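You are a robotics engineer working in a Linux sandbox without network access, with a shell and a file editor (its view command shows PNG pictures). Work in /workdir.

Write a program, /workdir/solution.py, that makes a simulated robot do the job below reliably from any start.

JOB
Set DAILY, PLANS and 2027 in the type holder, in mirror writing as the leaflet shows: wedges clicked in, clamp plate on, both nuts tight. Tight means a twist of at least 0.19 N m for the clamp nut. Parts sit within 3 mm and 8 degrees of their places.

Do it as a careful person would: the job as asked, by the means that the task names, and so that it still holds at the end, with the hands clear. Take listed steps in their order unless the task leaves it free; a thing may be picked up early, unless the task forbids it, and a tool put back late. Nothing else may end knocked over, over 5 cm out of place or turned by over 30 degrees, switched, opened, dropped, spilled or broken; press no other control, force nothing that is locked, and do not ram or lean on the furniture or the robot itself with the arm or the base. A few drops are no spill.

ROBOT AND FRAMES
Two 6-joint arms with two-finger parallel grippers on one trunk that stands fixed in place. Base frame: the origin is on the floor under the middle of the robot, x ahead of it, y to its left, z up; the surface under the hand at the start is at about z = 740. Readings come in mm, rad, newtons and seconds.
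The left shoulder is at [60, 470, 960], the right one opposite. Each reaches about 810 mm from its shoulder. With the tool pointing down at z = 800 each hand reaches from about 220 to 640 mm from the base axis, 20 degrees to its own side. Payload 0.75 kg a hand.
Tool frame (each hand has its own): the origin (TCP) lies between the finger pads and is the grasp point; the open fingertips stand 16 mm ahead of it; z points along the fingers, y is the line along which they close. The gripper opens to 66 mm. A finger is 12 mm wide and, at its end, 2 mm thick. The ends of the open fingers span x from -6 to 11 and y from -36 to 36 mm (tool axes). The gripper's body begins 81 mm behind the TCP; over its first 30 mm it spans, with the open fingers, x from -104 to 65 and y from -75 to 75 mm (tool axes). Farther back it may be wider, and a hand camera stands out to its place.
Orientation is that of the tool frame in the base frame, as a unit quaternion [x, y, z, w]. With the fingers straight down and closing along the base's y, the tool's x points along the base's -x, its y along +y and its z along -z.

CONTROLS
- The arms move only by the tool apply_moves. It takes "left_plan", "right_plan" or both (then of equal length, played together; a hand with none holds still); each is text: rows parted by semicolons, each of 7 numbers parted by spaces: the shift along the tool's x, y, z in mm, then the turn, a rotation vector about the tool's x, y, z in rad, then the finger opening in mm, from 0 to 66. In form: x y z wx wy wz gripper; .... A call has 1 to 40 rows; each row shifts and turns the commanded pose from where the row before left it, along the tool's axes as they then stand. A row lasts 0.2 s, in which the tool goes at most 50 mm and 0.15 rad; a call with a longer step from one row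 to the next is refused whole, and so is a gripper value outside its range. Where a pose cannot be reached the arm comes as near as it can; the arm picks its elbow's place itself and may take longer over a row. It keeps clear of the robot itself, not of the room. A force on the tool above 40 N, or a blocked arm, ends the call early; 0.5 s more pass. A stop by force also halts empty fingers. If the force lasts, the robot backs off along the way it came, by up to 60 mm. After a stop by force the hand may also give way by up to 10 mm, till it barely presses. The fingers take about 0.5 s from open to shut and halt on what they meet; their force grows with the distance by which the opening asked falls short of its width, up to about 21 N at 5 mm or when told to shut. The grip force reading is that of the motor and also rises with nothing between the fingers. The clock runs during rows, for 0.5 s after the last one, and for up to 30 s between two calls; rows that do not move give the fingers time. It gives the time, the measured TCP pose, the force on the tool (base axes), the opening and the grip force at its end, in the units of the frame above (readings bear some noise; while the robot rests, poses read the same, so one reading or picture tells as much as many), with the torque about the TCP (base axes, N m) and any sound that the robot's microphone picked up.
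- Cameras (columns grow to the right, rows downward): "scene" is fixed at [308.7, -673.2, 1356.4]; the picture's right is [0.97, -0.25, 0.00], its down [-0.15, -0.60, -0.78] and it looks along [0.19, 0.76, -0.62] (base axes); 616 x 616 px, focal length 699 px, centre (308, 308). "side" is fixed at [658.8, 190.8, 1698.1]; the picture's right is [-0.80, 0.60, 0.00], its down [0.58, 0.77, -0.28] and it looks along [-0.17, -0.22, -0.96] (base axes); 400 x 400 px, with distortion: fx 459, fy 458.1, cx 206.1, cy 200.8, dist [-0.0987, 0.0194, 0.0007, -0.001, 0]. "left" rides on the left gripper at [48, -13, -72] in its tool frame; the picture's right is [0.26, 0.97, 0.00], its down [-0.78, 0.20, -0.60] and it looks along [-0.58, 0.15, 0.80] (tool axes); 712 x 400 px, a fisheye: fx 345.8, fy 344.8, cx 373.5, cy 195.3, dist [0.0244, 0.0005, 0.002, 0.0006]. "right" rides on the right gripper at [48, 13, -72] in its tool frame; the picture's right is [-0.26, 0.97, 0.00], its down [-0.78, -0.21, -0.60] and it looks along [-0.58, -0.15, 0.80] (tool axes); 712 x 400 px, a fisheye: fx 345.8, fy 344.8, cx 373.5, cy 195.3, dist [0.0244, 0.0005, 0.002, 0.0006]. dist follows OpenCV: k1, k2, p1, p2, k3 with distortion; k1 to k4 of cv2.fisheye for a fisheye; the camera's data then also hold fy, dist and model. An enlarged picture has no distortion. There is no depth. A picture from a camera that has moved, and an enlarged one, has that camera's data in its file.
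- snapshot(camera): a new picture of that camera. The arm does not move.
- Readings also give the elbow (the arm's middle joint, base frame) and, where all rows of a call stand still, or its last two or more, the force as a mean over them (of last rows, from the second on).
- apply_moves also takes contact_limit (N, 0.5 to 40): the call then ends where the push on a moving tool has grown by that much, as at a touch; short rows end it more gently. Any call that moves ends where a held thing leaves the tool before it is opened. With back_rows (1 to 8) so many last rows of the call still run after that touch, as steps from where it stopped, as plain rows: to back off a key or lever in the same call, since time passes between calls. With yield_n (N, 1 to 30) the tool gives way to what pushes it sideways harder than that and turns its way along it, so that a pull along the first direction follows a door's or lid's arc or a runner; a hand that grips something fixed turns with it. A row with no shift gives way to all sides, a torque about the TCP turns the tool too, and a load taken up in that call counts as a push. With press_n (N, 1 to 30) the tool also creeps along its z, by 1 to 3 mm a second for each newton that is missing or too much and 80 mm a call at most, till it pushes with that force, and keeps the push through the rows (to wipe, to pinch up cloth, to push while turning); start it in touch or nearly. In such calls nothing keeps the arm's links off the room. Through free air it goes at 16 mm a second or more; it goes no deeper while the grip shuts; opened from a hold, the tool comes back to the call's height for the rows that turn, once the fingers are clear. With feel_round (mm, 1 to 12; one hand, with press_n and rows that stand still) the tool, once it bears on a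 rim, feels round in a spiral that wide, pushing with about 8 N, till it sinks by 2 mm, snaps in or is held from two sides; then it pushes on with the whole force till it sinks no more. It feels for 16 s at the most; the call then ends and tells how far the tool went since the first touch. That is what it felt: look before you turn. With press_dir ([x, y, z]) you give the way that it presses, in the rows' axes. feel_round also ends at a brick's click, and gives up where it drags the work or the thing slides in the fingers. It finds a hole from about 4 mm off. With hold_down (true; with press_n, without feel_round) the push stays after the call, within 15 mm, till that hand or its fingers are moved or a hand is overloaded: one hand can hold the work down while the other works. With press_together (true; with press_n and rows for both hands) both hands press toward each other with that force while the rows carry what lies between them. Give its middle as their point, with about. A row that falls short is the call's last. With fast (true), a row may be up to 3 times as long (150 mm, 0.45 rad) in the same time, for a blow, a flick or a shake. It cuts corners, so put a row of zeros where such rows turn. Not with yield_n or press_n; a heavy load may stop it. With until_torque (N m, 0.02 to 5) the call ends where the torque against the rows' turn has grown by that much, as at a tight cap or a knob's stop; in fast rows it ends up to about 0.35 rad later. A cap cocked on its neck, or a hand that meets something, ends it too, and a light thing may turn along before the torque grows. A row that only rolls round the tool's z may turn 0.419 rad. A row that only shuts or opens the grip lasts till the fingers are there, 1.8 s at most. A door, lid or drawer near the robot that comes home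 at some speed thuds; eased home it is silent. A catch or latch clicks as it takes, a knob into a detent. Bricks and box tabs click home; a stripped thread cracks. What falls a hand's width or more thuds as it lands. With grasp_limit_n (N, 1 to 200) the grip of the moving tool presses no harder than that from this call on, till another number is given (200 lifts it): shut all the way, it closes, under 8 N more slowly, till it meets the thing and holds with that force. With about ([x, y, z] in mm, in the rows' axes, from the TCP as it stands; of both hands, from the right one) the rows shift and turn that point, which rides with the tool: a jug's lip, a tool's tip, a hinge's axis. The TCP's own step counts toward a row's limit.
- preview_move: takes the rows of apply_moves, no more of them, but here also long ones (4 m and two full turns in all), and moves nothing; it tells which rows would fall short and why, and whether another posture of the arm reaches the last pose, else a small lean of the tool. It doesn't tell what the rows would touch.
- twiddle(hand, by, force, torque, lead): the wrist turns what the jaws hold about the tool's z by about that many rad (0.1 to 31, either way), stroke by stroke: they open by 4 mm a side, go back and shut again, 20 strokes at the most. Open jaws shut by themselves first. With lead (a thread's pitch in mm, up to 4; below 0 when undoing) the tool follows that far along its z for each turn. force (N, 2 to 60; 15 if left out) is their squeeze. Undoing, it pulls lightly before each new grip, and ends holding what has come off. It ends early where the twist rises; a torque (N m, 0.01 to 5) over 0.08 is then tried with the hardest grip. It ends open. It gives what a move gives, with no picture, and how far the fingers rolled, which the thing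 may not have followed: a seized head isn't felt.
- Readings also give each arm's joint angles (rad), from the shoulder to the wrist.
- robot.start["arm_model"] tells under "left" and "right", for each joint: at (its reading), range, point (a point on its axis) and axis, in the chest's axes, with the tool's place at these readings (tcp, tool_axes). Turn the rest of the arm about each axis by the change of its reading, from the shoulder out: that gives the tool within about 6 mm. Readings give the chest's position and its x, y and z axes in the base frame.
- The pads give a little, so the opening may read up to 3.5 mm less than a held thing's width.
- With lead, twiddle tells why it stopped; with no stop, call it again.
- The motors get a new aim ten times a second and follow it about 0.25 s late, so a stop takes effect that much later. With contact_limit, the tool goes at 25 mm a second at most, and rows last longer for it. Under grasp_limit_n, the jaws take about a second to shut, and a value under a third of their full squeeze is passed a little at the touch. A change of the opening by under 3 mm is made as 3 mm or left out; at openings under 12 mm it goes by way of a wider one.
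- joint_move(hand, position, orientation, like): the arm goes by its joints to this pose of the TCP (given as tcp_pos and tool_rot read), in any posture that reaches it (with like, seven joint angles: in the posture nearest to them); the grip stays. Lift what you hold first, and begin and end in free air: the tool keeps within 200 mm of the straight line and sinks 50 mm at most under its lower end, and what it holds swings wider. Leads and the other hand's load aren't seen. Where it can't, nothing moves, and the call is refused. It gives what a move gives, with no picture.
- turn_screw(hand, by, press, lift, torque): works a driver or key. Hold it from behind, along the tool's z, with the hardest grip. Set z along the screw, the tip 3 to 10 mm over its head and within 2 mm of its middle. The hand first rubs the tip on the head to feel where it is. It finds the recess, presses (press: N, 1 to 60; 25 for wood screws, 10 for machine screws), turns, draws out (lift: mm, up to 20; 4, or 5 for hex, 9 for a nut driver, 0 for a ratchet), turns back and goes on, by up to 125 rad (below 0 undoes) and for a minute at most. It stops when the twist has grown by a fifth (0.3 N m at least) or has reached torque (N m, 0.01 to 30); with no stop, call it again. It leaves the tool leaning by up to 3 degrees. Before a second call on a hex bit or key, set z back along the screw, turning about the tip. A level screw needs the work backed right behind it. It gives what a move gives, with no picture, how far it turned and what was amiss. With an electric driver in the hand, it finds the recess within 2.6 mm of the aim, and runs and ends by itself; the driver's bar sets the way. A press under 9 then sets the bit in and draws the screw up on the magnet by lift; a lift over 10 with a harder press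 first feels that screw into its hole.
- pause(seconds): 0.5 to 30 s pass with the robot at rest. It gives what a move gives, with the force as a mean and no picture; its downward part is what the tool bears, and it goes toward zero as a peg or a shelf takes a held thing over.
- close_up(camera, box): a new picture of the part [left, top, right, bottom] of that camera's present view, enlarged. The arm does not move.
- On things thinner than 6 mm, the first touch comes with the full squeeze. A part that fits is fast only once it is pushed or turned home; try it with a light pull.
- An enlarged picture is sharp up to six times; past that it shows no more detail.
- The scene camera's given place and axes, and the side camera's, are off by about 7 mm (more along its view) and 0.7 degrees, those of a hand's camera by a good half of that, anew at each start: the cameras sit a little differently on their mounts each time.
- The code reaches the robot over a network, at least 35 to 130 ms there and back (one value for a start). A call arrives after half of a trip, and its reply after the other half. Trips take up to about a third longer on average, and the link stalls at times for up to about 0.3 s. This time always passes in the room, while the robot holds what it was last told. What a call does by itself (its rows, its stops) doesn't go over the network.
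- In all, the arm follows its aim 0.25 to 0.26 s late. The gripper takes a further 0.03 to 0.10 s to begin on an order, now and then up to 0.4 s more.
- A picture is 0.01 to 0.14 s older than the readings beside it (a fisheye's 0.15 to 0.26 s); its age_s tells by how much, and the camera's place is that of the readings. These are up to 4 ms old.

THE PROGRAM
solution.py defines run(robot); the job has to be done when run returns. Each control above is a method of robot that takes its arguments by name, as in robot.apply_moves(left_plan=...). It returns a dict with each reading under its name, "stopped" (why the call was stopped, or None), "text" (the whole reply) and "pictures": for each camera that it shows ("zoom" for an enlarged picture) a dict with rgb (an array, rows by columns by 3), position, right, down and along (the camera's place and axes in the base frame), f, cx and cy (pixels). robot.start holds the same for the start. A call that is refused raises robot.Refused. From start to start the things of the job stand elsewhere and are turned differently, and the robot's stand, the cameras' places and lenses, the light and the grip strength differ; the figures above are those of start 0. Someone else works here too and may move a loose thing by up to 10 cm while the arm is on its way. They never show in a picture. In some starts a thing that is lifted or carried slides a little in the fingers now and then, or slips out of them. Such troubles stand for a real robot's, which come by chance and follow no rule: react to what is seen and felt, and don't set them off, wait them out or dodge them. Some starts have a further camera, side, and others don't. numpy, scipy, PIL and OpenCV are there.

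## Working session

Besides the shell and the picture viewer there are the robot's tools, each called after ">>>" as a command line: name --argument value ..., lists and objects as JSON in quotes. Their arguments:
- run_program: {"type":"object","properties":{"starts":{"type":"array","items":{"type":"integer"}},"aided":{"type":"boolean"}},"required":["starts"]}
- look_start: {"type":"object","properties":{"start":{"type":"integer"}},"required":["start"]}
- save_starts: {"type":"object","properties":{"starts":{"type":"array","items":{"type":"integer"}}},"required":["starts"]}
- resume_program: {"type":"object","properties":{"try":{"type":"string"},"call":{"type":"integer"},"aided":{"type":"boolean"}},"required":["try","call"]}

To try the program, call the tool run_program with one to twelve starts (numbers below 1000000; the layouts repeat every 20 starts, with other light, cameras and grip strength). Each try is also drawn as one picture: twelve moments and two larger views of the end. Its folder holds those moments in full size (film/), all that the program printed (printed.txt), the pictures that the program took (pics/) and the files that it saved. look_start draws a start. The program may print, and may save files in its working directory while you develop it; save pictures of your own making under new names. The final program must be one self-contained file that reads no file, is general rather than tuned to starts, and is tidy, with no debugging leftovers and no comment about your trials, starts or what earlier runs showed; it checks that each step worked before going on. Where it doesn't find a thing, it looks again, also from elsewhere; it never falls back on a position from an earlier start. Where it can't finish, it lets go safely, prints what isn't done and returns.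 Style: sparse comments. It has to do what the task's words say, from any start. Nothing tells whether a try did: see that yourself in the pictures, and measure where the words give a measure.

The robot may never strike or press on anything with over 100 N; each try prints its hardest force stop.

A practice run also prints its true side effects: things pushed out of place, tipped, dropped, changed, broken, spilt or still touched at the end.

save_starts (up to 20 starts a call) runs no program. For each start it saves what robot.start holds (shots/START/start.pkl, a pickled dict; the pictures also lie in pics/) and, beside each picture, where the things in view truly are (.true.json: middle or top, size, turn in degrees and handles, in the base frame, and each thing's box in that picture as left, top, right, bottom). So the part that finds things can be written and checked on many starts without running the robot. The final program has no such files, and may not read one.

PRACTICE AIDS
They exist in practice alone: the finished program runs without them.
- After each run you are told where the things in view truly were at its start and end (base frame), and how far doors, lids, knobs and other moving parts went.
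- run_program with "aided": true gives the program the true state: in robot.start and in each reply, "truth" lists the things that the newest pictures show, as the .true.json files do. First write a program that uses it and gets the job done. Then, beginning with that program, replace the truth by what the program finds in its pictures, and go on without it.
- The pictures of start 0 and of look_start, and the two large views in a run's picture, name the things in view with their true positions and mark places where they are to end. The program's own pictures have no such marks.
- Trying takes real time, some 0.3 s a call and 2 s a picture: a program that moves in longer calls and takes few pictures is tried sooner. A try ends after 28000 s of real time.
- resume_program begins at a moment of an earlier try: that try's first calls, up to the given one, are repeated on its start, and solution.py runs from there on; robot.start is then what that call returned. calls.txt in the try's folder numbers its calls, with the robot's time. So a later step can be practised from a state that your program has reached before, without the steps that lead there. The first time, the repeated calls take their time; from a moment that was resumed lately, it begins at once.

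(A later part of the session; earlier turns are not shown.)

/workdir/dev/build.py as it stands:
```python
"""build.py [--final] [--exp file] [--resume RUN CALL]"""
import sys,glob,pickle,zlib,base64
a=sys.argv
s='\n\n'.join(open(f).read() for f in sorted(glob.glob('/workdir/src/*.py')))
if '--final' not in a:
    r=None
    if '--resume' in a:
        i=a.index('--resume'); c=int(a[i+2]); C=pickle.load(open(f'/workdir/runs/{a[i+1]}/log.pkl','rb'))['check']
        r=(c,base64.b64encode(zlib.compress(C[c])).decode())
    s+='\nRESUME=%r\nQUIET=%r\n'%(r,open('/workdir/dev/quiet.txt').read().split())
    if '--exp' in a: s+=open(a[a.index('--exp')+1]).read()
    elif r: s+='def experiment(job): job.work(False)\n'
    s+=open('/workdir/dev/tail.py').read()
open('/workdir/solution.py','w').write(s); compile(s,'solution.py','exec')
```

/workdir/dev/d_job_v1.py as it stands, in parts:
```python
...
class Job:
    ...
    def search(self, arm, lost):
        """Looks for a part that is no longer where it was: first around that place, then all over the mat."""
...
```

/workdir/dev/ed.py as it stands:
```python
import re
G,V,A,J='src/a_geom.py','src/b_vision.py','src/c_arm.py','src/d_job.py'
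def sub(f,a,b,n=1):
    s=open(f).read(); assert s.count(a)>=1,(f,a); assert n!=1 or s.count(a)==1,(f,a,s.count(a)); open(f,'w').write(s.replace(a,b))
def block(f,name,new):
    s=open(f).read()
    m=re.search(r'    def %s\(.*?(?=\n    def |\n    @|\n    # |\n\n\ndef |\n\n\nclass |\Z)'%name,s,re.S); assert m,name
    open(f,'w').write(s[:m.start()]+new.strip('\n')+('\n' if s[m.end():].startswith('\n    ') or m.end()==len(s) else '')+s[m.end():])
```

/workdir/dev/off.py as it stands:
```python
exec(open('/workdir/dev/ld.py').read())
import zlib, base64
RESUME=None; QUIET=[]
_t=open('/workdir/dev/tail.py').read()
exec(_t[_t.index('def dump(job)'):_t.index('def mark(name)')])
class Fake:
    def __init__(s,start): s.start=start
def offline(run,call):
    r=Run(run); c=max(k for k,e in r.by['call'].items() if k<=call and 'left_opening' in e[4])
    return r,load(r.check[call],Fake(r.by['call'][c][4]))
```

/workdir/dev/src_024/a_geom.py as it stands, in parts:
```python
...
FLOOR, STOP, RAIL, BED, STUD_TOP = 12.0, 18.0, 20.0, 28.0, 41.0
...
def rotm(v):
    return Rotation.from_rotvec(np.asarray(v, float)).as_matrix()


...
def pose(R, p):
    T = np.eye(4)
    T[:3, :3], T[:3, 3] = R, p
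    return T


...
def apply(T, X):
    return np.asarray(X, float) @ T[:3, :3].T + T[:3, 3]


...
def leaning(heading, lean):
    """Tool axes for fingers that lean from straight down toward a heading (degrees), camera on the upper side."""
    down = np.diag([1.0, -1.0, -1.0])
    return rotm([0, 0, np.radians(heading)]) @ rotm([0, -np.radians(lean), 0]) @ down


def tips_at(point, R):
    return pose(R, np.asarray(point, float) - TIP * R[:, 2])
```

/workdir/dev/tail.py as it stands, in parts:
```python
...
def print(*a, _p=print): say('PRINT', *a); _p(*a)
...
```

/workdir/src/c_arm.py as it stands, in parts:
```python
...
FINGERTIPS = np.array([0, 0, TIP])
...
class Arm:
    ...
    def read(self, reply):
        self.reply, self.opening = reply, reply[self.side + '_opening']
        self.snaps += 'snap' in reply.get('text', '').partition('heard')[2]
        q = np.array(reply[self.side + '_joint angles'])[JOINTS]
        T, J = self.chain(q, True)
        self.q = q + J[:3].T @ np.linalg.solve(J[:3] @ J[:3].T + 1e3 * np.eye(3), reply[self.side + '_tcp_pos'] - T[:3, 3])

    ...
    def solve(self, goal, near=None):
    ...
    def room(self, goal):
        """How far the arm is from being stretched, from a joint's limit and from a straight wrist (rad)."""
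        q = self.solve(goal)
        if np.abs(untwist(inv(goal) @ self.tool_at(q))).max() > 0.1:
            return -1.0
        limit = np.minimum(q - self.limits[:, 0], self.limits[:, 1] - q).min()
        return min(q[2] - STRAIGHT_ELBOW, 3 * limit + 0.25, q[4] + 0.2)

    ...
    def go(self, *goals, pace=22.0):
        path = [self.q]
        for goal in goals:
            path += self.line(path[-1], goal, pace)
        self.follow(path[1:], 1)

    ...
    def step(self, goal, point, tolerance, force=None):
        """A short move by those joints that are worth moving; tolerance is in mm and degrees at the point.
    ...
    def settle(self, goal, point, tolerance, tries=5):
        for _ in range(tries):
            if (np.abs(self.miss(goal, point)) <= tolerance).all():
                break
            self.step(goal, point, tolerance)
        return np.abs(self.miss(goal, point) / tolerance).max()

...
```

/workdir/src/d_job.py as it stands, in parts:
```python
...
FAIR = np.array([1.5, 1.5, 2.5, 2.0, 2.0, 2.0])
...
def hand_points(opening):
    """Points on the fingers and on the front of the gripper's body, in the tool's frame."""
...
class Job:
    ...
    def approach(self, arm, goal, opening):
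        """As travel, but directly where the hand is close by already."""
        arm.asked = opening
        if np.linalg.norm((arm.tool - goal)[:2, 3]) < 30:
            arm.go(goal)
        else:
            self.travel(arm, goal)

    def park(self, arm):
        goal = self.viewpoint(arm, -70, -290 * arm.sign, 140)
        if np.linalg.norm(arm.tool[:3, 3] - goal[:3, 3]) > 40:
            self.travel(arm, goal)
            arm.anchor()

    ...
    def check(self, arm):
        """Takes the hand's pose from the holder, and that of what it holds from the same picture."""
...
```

```bash
cd /workdir && sed -n 925,1095p runs/022_start3/log.txt | grep -v -E "look r|det " | cut -c1-135 | sed 's/  */ /g' | awk '$1<=638 || $1>=712'
```

```text
 598 == press_wedge wedge
 599 mv r 10 tip [ 1.7 -28.8 60.9] err [0.2 0.4 0.4] dq [ 0 0 -1 0 0 -6]
 600 reg r True 372 0.95 d [ 1.1 -0.3 -0.2] [-0.0 -0.2 -0.0]
 601 mv r 3 tip [ 1.3 -29.7 51.1] err [-0.3 -0.5 -0.4] dq [ 0 -1 4 -2 -2 4]
 602 mv r 3 tip [ 0.9 -29.6 39.1] err [-0.6 -0.4 -0.4] dq [ 0 1 -1 -1 5 7]
 603 mv r 3 tip [ 0.4 -29.4 30.7] err [-1.2 -0.2 1.2] dq [ 0 -3 0 5 8 -10] C [-5.7, -5.0, 7.5] part 
 604 mv r 3 tip [ 0.6 -29.6 29.9] err [-0.9 -0.7 0.5] dq [ 4 -2 0 -17 6 2] C [0.5, 1.6, 12.7] part 
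 605 mv r 5 tip [ 0.3 -30.8 30.0] err [-1.1 -1.7 -0.4] dq [ 3 -1 0 -18 10 -2] C [-0.2, 1.7, 14.6] part 
 606 >> apply_moves None heard: snap
 606 mv r 6 tip [ 0.1 -31.3 29.0] err [-1.5 -2.0 -1.8] dq [ 4 2 -3 -24 13 3] C [8.3, 9.5, 17.0] part 
 607 mv r 6 tip [ 3.5 -27.6 69.7] err [1.9 1.6 5.1] dq [-1 -6 -2 6 -5 -5]
 607 == set_wedge 2
 607 == pick right wedge
 608 mv r 19 tip [ 91.5 -149.4 51.8] err [ 1.0 -0.1 1.8] dq [-1 -4 1 1 -3 1]
 609 fit wedge [ 90.2 -151.8 1.8] [ 0.0 0.0 -0.2] moved [ 0.4 -0.3 1.8] 1.00
 610 mv r 3 tip [ 89.1 -150.1 29.6] err [-1.1 0.2 -1.7] dq [ 0 3 0 2 2 -4]
 611 mv r 3 tip [ 88.0 -150.7 11.0] err [-2.3 -0.4 -3.3] dq [-1 6 0 3 7 -3]
 612 mv r 3 tip [ 91.6 -150.1 10.8] err [ 1.3 0.3 -0.4] dq [ 0 0 2 2 -10 -4]
 613 grip r 0 23.80 24.70
 613 == lower_into_channel right -45.00 -31.32 3.50
 614 mv r 20 tip [-42.2 -32.1 70.0] err [1.2 1.0 3.6] dq [ 0 -5 -2 0 0 4]
 615 reg r True 274 0.92 d [-0.0 0.3 -0.7] [-0.1 -0.1 0.0]
 615 fit wedge [-41.2 -33.5 58.9] [ 0.1 -7.2 -0.1] moved [ 0.0 0.0 -1.5] 0.95
 616 mv r 3 tip [-44.2 -31.9 63.6] err [-0.4 1.2 1.8] dq [ 1 -3 0 7 0 -14]
 617 mv r 3 tip [-43.5 -33.4 38.2] err [-0.2 -0.5 -0.7] dq [ 0 1 0 -2 1 0]
 618 reg r True 182 0.85 d [0.1 0.0 0.3] [-0.1 -0.1 -0.1]
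 618 fit wedge [-42.4 -35.3 27.8] [-1.0 -6.8 0.5] moved [ 0.0 -0.0 -0.5] 0.94
 619 mv r 3 tip [-44.4 -33.7 33.0] err [-1.2 -0.8 -2.8] dq [ 0 4 0 -1 3 -2]
 620 mv r 3 tip [-41.7 -31.5 35.2] err [1.2 1.1 0.3] dq [ 1 1 -1 1 -8 4]
 621 mv r 3 tip [-43.4 -31.4 35.4] err [-0.2 0.5 0.6] dq [-1 -1 1 8 0 -8]
 622 mv r 3 tip [-43.6 -31.9 35.0] err [-0.6 0.6 0.2] dq [ 0 0 0 6 2 -5]
 623 mv r 3 tip [-42.4 -29.3 36.7] err [ 0.7 -0.3 -0.1] dq [-1 0 1 0 -3 4] C [-0.5, -0.6, 0.8] part [-41.4 -30.9 25.8]
 624 mv r 3 tip [-42.5 -29.3 31.1] err [ 1.0 -0.5 2.2] dq [-2 -5 3 3 -1 3] C [-3.4, -3.1, 2.3] part [-41.6 -30.8 20.2]
 625 mv r 4 tip [-46.2 -29.2 27.4] err [ 1.5 -0.8 -0.7] dq [-2 2 0 2 -4 9] C [0.2, -2.8, 2.3] part [-45.3 -31.0 16.5]
 626 mv r 8 tip [-44.9 -30.9 24.5] err [1.1 1.0 1.4] dq [ 1 1 -7 -9 3 -2] C [-1.3, -0.4, 2.3] part [-44.6 -32.1 13.5]
 626 == release right 34 30
 627 grip r 34 33.90 0.00
 628 mv r 6 tip [-44.8 -31.5 52.7] err [ 0.7 -0.8 -1.5] dq [-2 2 2 3 -4 -3]
 628 == press_wedge wedge
 629 mv r 12 tip [-43.3 -29.5 60.0] err [ 0.2 0.0 -0.5] dq [ 0 0 3 1 -6 -6]
 630 reg r True 281 0.91 d [ 0.9 -0.1 -0.6] [-0.0 -0.2 -0.1]
 631 mv r 3 tip [-43.8 -29.7 51.5] err [-0.4 -0.2 -0.1] dq [ 0 0 -1 -1 3 13]
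 632 mv r 3 tip [-43.4 -28.7 42.0] err [0.1 0.8 2.4] dq [-1 -4 1 7 -1 3]
 633 mv r 3 tip [-43.9 -30.6 30.1] err [-0.6 -0.9 0.5] dq [ 0 -2 0 -6 7 1] C [-1.6, -2.0, 6.4] part 
 634 mv r 3 tip [-44.3 -31.7 29.2] err [-0.8 -2.1 -1.4] dq [ 2 0 1 -19 7 5] C [-1.0, -1.8, 11.0] part 
 635 mv r 5 tip [-44.0 -32.5 29.3] err [-0.5 -3.0 -0.9] dq [ 0 -1 0 -21 11 0] C [1.3, 2.0, 15.4] part 
 636 mv r 6 tip [-43.9 -32.7 29.3] err [-0.4 -3.1 -1.2] dq [ 2 0 0 -29 11 8] C [4.2, 4.9, 18.5] part 
 637 mv r 8 tip [-44.2 -33.0 29.1] err [-0.6 -3.5 -1.6] dq [ 3 0 -1 -34 13 2] C [4.7, 6.6, 21.3] part 
 638 mv r 6 tip [-44.7 -30.2 63.0] err [-1.3 -0.7 -1.5] dq [ 1 2 0 -1 5 10]
 638 == press_wedge wedge
 712 == press_wedge wedge
 713 mv r 17 tip [-43.5 -30.2 61.7] err [-0.1 -0.7 1.2] dq [-1 -5 5 2 -2 -6]
 714 reg r True 317 0.93 d [ 1.0 0.7 -0.8] [ 0.0 -0.2 -0.0]
 715 mv r 3 tip [-44.7 -29.4 49.4] err [-1.3 0.1 -2.2] dq [ 1 3 2 4 -1 -8]
 716 mv r 3 tip [-45.3 -30.3 37.1] err [-1.8 -0.9 -2.3] dq [ 0 4 -1 4 9 -3]
 717 mv r 3 tip [-43.3 -29.0 38.2] err [0.2 0.0 0.2] dq [ 0 -1 1 2 -2 -2]
 718 mv r 3 tip [-43.8 -30.2 29.8] err [-0.5 -0.5 0.2] dq [ 0 -2 4 -2 -1 2] C [-0.2, -0.9, 5.2] part 
 719 mv r 3 tip [-43.6 -30.7 29.3] err [-0.3 -0.9 -0.7] dq [ 2 1 -1 -14 4 0] C [0.3, 1.6, 9.1] part 
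 720 mv r 5 tip [-43.9 -31.1 28.8] err [-0.4 -1.6 -1.0] dq [ 2 0 0 -18 6 0] C [2.6, 1.9, 14.1] part 
 721 >> apply_moves None heard: snap
 721 mv r 6 tip [-44.3 -31.7 28.2] err [-0.9 -2.3 -1.4] dq [ 3 0 1 -27 8 0] C [1.8, 4.4, 17.0] part 
 722 mv r 6 tip [-42.9 -28.7 66.0] err [0.6 0.8 1.4] dq [-1 0 -5 6 4 0]
 722 == set_plate
 722 == pick left plate
 723 mv r 19 tip [ -69.7 -289.5 139.5] err [ 0.3 0.5 -0.5] dq [ 4 -2 2 -4 -8 2]
```

```bash
cd /workdir && cat > /tmp/t.py <<'E'
import re,glob
for f in sorted(glob.glob('/workdir/runs/02[12]_*/log.txt')):
    L=open(f).read().split('\n'); i=0
    for i,l in enumerate(L):
        if '== press_wedge' in l:
            out=[]; snap=0
            for m in L[i+1:]:
                if '==' in m: break
                if 'snap' in m: snap=len(out)+1
                if ' C ' in m:
                    t=[float(v) for v in re.search(r'tip \[(.*?)\]',m)[1].split()]; c=[float(v) for v in re.search(r' C \[(.*?)\]',m)[1].split(',')]
                    out.append((t,c))
            if out: print(f.split('/')[-2][4:].ljust(8),l.split()[0].rjust(4),'SNAP' if snap else '----',len(out),'first %5.1f %5.1f %4.1f'%tuple(out[0][0]),'last %5.1f %5.1f %4.1f'%tuple(out[-1][0]),'F',' '.join('%.0f'%o[1][2] for o in out))
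E
python3 /tmp/t.py | sort -k3,3 -k6,6n
```

```text
start19   633 ---- 5 first -45.4 -29.7 29.2 last -45.2 -32.2 28.4 F 6 10 15 18 22
start19   686 ---- 5 first -44.4 -30.5 29.3 last -44.7 -33.4 28.5 F 7 8 14 17 22
start6    565 ---- 5 first -44.2 -29.6 30.2 last -45.2 -32.4 28.9 F 7 10 14 20 24
start19   730 ---- 5 first -44.1 -30.5 29.7 last -44.3 -33.0 28.6 F 8 11 15 17 22
start6    554 ---- 5 first -44.1 -30.3 30.1 last -44.7 -32.5 28.9 F 6 11 14 19 24
start8    472 ---- 5 first -44.1 -30.2 30.3 last -44.6 -32.6 29.5 F 8 10 15 22 25
start19   643 ---- 5 first -44.0 -30.0 29.4 last -44.4 -32.5 28.2 F 6 10 13 18 22
start3    638 ---- 5 first -44.0 -30.1 30.2 last -43.6 -33.2 29.2 F 7 9 13 18 22
start3    628 ---- 5 first -43.9 -30.6 30.1 last -44.2 -33.0 29.1 F 6 11 15 18 21
start12   588 ---- 4 first -43.8 -26.5 39.0 last -43.4 -26.6 38.8 F 17 21 32 36
start19   674 ---- 5 first -43.8 -30.7 29.2 last -44.1 -33.6 28.4 F 6 10 14 18 22
start19   720 ---- 5 first -43.5 -30.6 29.2 last -43.8 -33.4 28.3 F 6 10 13 18 22
start19   758 ---- 5 first -43.4 -30.5 29.4 last -43.8 -33.0 28.5 F 5 10 14 18 23
start3    678 ---- 5 first -43.3 -30.0 29.9 last -43.8 -33.7 29.4 F 6 9 13 18 22
start11   463 ---- 5 first -43.1 -29.6 30.7 last -43.7 -32.0 29.5 F 6 11 13 19 22
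start19   768 ---- 5 first -43.1 -30.9 29.6 last -43.6 -33.6 28.6 F 6 10 13 18 22
start3    668 ---- 5 first -42.9 -29.5 30.1 last -43.8 -32.9 29.4 F 6 8 13 16 22
start6    489 ---- 5 first   0.4 -29.7 30.4 last  -0.4 -31.4 29.0 F 8 11 14 20 23
start19   557 ---- 5 first   0.8 -30.9 30.0 last   0.6 -33.2 29.1 F 8 9 15 19 22
start12   496 ---- 4 first   1.0 -25.6 39.3 last   1.4 -27.5 38.9 F 18 24 32 37
start6    478 ---- 5 first   1.1 -30.0 30.5 last   0.2 -32.4 28.8 F 7 11 15 19 29
start0    442 ---- 5 first   1.4 -29.9 30.5 last   0.6 -32.0 29.4 F 7 12 15 19 24
start19   567 ---- 5 first   1.6 -30.8 30.4 last   1.6 -33.5 29.0 F 6 8 14 18 24
start19   596 ---- 5 first   1.6 -30.7 30.1 last   1.0 -33.4 29.0 F 6 10 15 18 24
start6    517 ---- 5 first   1.6 -29.6 30.4 last  -0.0 -32.6 29.1 F 6 11 14 20 23
start8    434 ---- 5 first   1.7 -30.9 30.7 last   0.9 -32.6 29.8 F 6 11 12 22 26
start12   529 ---- 3 first   2.2 -25.5 39.5 last   2.8 -28.6 39.1 F 15 23 31
start12   622 SNAP 3 first -45.5 -28.0 29.1 last -45.5 -28.7 27.7 F 7 10 18
start0    481 SNAP 2 first -44.9 -30.6 30.0 last -45.5 -31.1 28.8 F 8 11
start10   473 SNAP 3 first -44.2 -30.3 30.0 last -44.7 -31.5 28.5 F 10 10 14
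start2    497 SNAP 3 first -44.2 -28.8 29.4 last -44.6 -29.0 27.5 F 6 10 21
start5    562 SNAP 3 first -44.2 -28.4 28.8 last -44.4 -29.4 27.1 F 6 10 16
start3    712 SNAP 4 first -43.8 -30.2 29.8 last -44.3 -31.7 28.2 F 5 9 14 17
start19   802 SNAP 4 first -43.7 -31.0 29.4 last -43.8 -31.9 27.6 F 6 10 16 18
start1    549 SNAP 3 first -43.5 -28.3 28.9 last -44.1 -29.4 27.1 F 7 14 16
start11   474 SNAP 4 first -43.3 -28.9 30.4 last -43.9 -29.8 28.8 F 7 9 14 17
start8    482 SNAP 3 first -43.1 -30.4 30.1 last -44.1 -31.6 29.0 F 8 9 12
start6    594 SNAP 4 first -42.7 -29.7 30.1 last -44.2 -31.8 28.6 F 6 10 14 15
start12   563 SNAP 2 first  -0.7 -28.0 29.1 last  -0.3 -27.9 27.9 F 8 14
start3    598 SNAP 4 first   0.4 -29.4 30.7 last   0.1 -31.3 29.0 F 8 13 15 17
start8    444 SNAP 5 first   0.5 -30.4 30.5 last   0.3 -31.5 29.1 F 8 14 15 22 27
start11   437 SNAP 3 first   0.9 -29.5 30.7 last   0.6 -30.7 29.0 F 6 9 18
start19   607 SNAP 3 first   0.9 -29.9 30.0 last   0.5 -31.4 28.5 F 8 11 12
start10   444 SNAP 4 first   1.2 -28.8 30.0 last  -0.1 -31.3 28.3 F 11 10 14 18
start0    452 SNAP 3 first   1.3 -30.1 30.5 last   0.3 -30.3 29.0 F 6 10 13
start6    527 SNAP 4 first   1.4 -29.3 30.3 last  -0.1 -31.7 28.8 F 4 10 13 17
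start1    521 SNAP 3 first   1.9 -28.4 29.3 last   1.5 -29.0 28.0 F 8 10 17
start5    533 SNAP 3 first   2.2 -28.0 29.3 last   1.8 -28.7 28.1 F 5 10 14
start2    468 SNAP 3 first   2.4 -28.4 29.1 last   2.4 -29.1 27.5 F 5 9 14
start0    415 SNAP 3 first  45.4 -30.0 30.7 last  44.6 -30.4 29.1 F 8 15 14
start19   531 SNAP 3 first  45.6 -29.5 30.4 last  45.0 -30.5 29.0 F 7 11 15
start11   412 SNAP 3 first  45.9 -29.1 30.7 last  45.5 -29.5 29.2 F 6 9 16
start8    407 SNAP 3 first  46.5 -29.7 30.8 last  46.0 -30.4 29.4 F 7 10 16
start3    571 SNAP 3 first  46.8 -29.1 30.7 last  46.6 -30.2 29.4 F 8 10 17
start10   417 SNAP 3 first  47.0 -29.4 30.5 last  46.0 -30.4 28.7 F 6 9 13
start6    451 SNAP 4 first  47.0 -29.5 30.7 last  45.1 -31.7 28.6 F 8 8 13 19
start5    506 SNAP 3 first  47.2 -29.3 29.3 last  46.4 -29.8 27.7 F 6 10 14
start2    440 SNAP 4 first  47.4 -29.2 29.5 last  46.9 -29.6 27.7 F 7 10 14 22
start12   460 SNAP 3 first  47.6 -28.0 29.7 last  46.5 -29.0 28.2 F 8 11 17
start1    491 SNAP 3 first  47.8 -28.3 30.4 last  46.4 -29.5 28.7 F 7 12 14
```

```bash
cd /workdir && cat > /tmp/p.py <<'E'
exec(open('dev/ed.py').read())
block(J,'press_wedge','''
    def press_wedge(self, part):
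        """Presses the wedge's middle with the shut fingers, harder and harder, until it is heard to snap in."""
        arm, R, corner = self.right, leaning(62, 25), FINGERTIPS + [6, 2, 0]
        edgewise = R @ rotm([0, 0, np.arctan2(R[1, 0], -R[1, 1])])

        def at(z):
            return pose(edgewise, np.r_[part.xy, z] - edgewise @ corner)
        self.park(self.left)
        self.approach(arm, tips_at([*part.xy, 60], R), 0)
        self.check(arm)
        arm.go(at(56))
        arm.settle(at(49), corner, FAIR, 2)
        arm.settle(at(37), corner, FAIR * [1, 1, 1, 1.5, 1.5, 2], 3)
        snaps = arm.snaps
        try:
            for force in (3, 10, 16, 22, 28):
                arm.step(at(BED - 1), corner, FAIR, (0, 0, -force))
                if arm.snaps > snaps or apply(arm.tool, corner)[2] > BED + 6:
                    break
        finally:
            part.secured = arm.snaps > snaps
        arm.go(at(62), pace=10)
''')
E
python3 /tmp/p.py; cat > /tmp/t.py <<'E'
exec(open('/workdir/dev/off.py').read())
r,job=offline('022_start19',633)
arm=job.right; R=leaning(62,25); E=R@rotm([0,0,np.arctan2(R[1,0],-R[1,1])]); np.set_printoptions(precision=2)
print(E); print([(x,y,round((E@[x,y,16])[2],1)) for x in(-6,6) for y in (-2,2)])
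for x in (45,0,-45):
    T=pose(E,np.r_[x,-31,27]-E@[6,2,16]); print(arm.room(T),arm.solve(T),arm.solve(tips_at([x,-31,60],R)))
    X=apply(T,hand_points(0)); print(' max y below 44:',X[X[:,2]<44][:,1].max(),' min z at y<-55',X[X[:,1]<-55][:,2].min())
print(arm.limits)
E
python3 /tmp/t.py
```

```text
[[ 0.98  0.08  0.20]
 [ 0.00 -0.93  0.37]
 [ 0.21 -0.36 -0.91]]
[(-6, -2, np.float64(-15.1)), (-6, 2, np.float64(-16.5)), (6, -2, np.float64(-12.5)), (6, 2, np.float64(-13.9))]
0.9085134933954471 [ 0.71  0.90  1.11  0.23  0.74 -2.62] [0.70 0.86 1.07 0.22 0.82 2.64]
 max y below 44: -27.288915535323166  min z at y<-55 50.271683228794686
0.8187809856657098 [ 0.77  0.79  1.33  0.23  0.62 -2.57] [0.76 0.74 1.30 0.22 0.70 2.68]
 max y below 44: -27.288915535323166  min z at y<-55 50.271683228794686
0.7206399586199377 [ 0.84  0.70  1.51  0.21  0.52 -2.51] [0.82 0.65 1.48 0.20 0.60 2.74]
 max y below 44: -27.288915535323166  min z at y<-55 50.271683228794686
[[-3.05  3.05]
 [-1.82  1.22]
 [ 0.03  3.11]
 [-3.05  3.05]
 [-1.83  2.20]
 [-3.05  3.05]]
```

```bash
cd /workdir && cat > /tmp/p.py <<'E'
exec(open('dev/ed.py').read())
sub(J,"FINGERTIPS + [6, 2, 0]","FINGERTIPS + [6, -2, 0]")
sub(J,"np.arctan2(R[1, 0], -R[1, 1])","np.arctan2(-R[1, 0], R[1, 1])")
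E
python3 /tmp/p.py; sed -i 's/np.arctan2(R\[1,0\],-R\[1,1\])/np.arctan2(-R[1,0],R[1,1])/; s/\[6,2,16\]/[6,-2,16]/' /tmp/t.py; python3 /tmp/t.py | head -10; cat dev/quiet.txt; sed -n 55,82p runs/022_start3/log.txt | cut -c1-150
```

```text
[[-0.98 -0.08  0.20]
 [ 0.00  0.93  0.37]
 [-0.21  0.36 -0.91]]
[(-6, -2, np.float64(-13.9)), (-6, 2, np.float64(-12.5)), (6, -2, np.float64(-16.5)), (6, 2, np.float64(-15.1))]
0.82764036995871 [0.70 0.94 1.02 0.23 0.79 0.52] [0.70 0.86 1.07 0.22 0.82 2.64]
 max y below 44: -27.288915535323166  min z at y<-55 54.174512660825265
0.8610795225918708 [0.75 0.82 1.27 0.23 0.66 0.55] [0.76 0.74 1.30 0.22 0.70 2.68]
 max y below 44: -27.288915535323166  min z at y<-55 54.174512660825265
0.7577432834063214 [0.82 0.72 1.46 0.22 0.56 0.61] [0.82 0.65 1.48 0.20 0.60 2.74]
 max y below 44: -27.288915535323166  min z at y<-55 54.174512660825265
other viewpoint travel look note slot park check work register measure place_of set_row clearance opening_for free_place missing proceed fetch placed approach
free_hands wedge_row
  40    mv r 4 tip [-11.8 -14.5  99.0] err [ 0.2  0.5 -1.0] dq [-1  5 -5  4  3 -1]
  41   look r [243, 20, 503, 280] 
  41   cal right False [ 48.6  12.5 -72.1]
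  42    mv r 7 tip [ 53.4 -81.4 174.3] err [ 3.4 -1.4  4.3] dq [-5 -3 -8 -2  1 -5]
  43   look r  
  44    mv r 7 tip [  0.5 -14.7  97.2] err [ 0.5  0.3 -2.8] dq [ 0  6 -2 -1 -3  1]
  45   look r [243, 20, 503, 280] 
  45   cal right False [ 48.8  12.6 -72.3]
  46    mv r 3 tip [ 11.0 -14.9  99.1] err [-1.0  0.1 -0.9] dq [ 1 -1  6  2 -4 -3]
  47   look r [243, 20, 503, 280] [ 0.1  0.0 -0.5]
  47   cal right False [ 48.3  12.8 -72.0]
  48    mv r 4 tip [-12.5 -16.3  98.7] err [-0.5 -1.3 -1.3] dq [-3  3 -1  2  8 -3]
  49   look r [243, 20, 503, 280] [ 0.1 -0.1 -0.4]
  49   cal right False [ 48.3  12.9 -72.2]
  50    mv r 8 tip [-101.5   -1.1  169.0] err [-1.5 -1.1 -1.0] dq [ 2 -4  9 -3 -4  1]
  51   look r  [-0.2 -0.4 -0.3]
  52    mv r 9 tip [ -1.2 -14.9 100.6] err [-1.2  0.1  0.6] dq [ 0  1 -6 -1 11  1]
  53   look r [243, 20, 503, 280] 
  53   cal right False [ 48.6  12.6 -72.5]
  54    mv r 3 tip [ 11.1 -14.9  99.9] err [-0.9  0.1 -0.1] dq [ 2 -2  3 -2 -1  4]
  55   look r [243, 20, 503, 280] 
  55   cal right False [ 48.5  12.7 -72.6]
  56    mv r 4 tip [-11.7 -15.5  99.2] err [ 0.3 -0.5 -0.8] dq [-2  0  4  8 -3 -8]
  57   look r [243, 20, 503, 280] 
  57   cal right False [ 48.7  12.7 -72.4]
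  57 PRINT Trouble: the type holder was not found
  58 == recover
  60 == take_stock
```

```bash
cd /workdir && for r in 022_start3 022_start8 022_start19 021_*; do for f in runs/$r/log.txt; do [ -f $f ] && grep -B4 -E "PRINT Trouble: stopped" $f | grep -v look | cut -c1-120; done; done 2>/dev/null | head -50; ls -d runs/021*
```

```text
 332    mv l 3 tip [-45.3 262.7  19.5] err [-0.5 -0.2 -0.2] dq [0 1 0 1 3 0]
 333   grip l 0 24.40 24.90
 333 == lower_into_channel left 0.00 0.37
 334   >> apply_moves stopped in row 5 (left hand): the held thing left the tool; the commanded pose is now the measured
 334 PRINT Trouble: stopped in row 5 (left hand): the held thing left the tool; the commanded pose is now the measured o
 501    mv l 3 tip [122.7 217.4   7.5] err [ 0.4 -0.6 -0.9] dq [ 0  0  2  0 -6  0]
 502    mv l 3 tip [121.5 217.9   9.9] err [-0.2 -0.4  1.2] dq [ 0  0 -6  4  6 -5]
 503   grip l 0 13.00 24.50
 504   >> apply_moves stopped in row 7 (left hand): the held thing left the tool; the commanded pose is now the measured
 504 PRINT Trouble: stopped in row 7 (left hand): the held thing left the tool; the commanded pose is now the measured o
  52    mv r 3 tip [ -44.9 -147.7   19.7] err [-0.3  0.2 -0.2] dq [ 0  1  0  2  2 -9]
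  53   grip r 0 24.40 33.10
  53 == lower_into_channel right 45.00 -12.67
  54   >> apply_moves stopped in row 12 (right hand): the held thing left the tool; the commanded pose is now the measur
  54 PRINT Trouble: stopped in row 12 (right hand): the held thing left the tool; the commanded pose is now the measured
--
 202    mv l 3 tip [ 20.7 147.0  17.3] err [-1.3 -0.2 -0.6] dq [1 1 1 0 3 1]
 203   grip l 0 24.40 32.90
 203 == lower_into_channel left 45.00 -14.75
 204   >> apply_moves stopped in row 6 (left hand): the held thing left the tool; the commanded pose is now the measured
 204 PRINT Trouble: stopped in row 6 (left hand): the held thing left the tool; the commanded pose is now the measured o
 316    mv r 3 tip [  32.6 -289.8   17.4] err [-0.0 -0.5 -0.2] dq [ 0 -1  0 -4 -1  7]
 317   grip r 0 24.50 33.10
 317 == lower_into_channel right -45.00 60.90
 318   >> apply_moves stopped in row 7 (right hand): the held thing left the tool; the commanded pose is now the measure
 318 PRINT Trouble: stopped in row 7 (right hand): the held thing left the tool; the commanded pose is now the measured 
--
 502    mv r 3 tip [  1.2 -25.6  39.1] err [ 1.2  1.9 11.3] dq [  3 -16  -7  -5  11  -1] C [-1.6, -1.5, 23.6] part 
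 503    mv r 5 tip [  1.3 -25.7  38.9] err [ 1.6  1.4 11.1] dq [  5 -18  -3 -16   8   4] C [-0.2, 0.8, 31.5] part 
 504    mv r 7 tip [  1.4 -27.5  38.9] err [ 1.6 -0.3 11.1] dq [  6 -22   4 -24   7   3] C [-7.7, -6.8, 37.3] part 
 505   >> apply_moves stopped in row 9 (right hand): the force on the tool passed its limit at 44 N (the readings are fr
 505 PRINT Trouble: stopped in row 9 (right hand): the force on the tool passed its limit at 44 N (the readings are from
--
 536    mv r 3 tip [  2.2 -25.5  39.5] err [ 1.7  2.6 11.6] dq [  1 -17  -4   1   5   3] C [-9.7, -9.4, 14.8] part 
 537    mv r 3 tip [  2.5 -25.6  39.3] err [ 2.8  2.1 11.1] dq [  1 -15  -8  -6   6  -1] C [1.4, 1.6, 22.7] part 
 538    mv r 5 tip [  2.8 -28.6  39.1] err [ 2.8 -0.8 11.1] dq [  2 -16  -8 -20  15  -3] C [1.1, 1.7, 30.7] part 
 539   >> apply_moves stopped in row 7 (right hand): the force on the tool passed its limit at 41 N (the readings are fr
 539 PRINT Trouble: stopped in row 7 (right hand): the force on the tool passed its limit at 41 N (the readings are from
--
 595    mv r 3 tip [-43.7 -26.5  39.0] err [ 1.3  1.3 11.1] dq [  3 -19  -3 -11  10   0] C [-8.8, -9.1, 20.7] part 
 596    mv r 5 tip [-43.4 -26.4  38.8] err [ 1.4  1.5 10.9] dq [  5 -20   0 -14   6  -3] C [-1.9, -0.9, 31.6] part 
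 597    mv r 7 tip [-43.4 -26.6  38.8] err [ 1.4  1.3 10.9] dq [  6 -21   1 -19   5   0] C [-4.9, -3.4, 36.0] part 
 598   >> apply_moves stopped in row 9 (right hand): the force on the tool passed its limit at 45 N (the readings are fr
 598 PRINT Trouble: stopped in row 9 (right hand): the force on the tool passed its limit at 45 N (the readings are from
runs/021_start1
runs/021_start12
runs/021_start13
runs/021_start2
runs/021_start3
runs/021_start4
runs/021_start5
runs/021_start9
```

```bash
cd /workdir; sed -i 's/^free_hands wedge_row/free_hands wedge_row above_nut/' dev/quiet.txt; python3 dev/build.py && cp -r src dev/src_026
```

```text
(no output)
```

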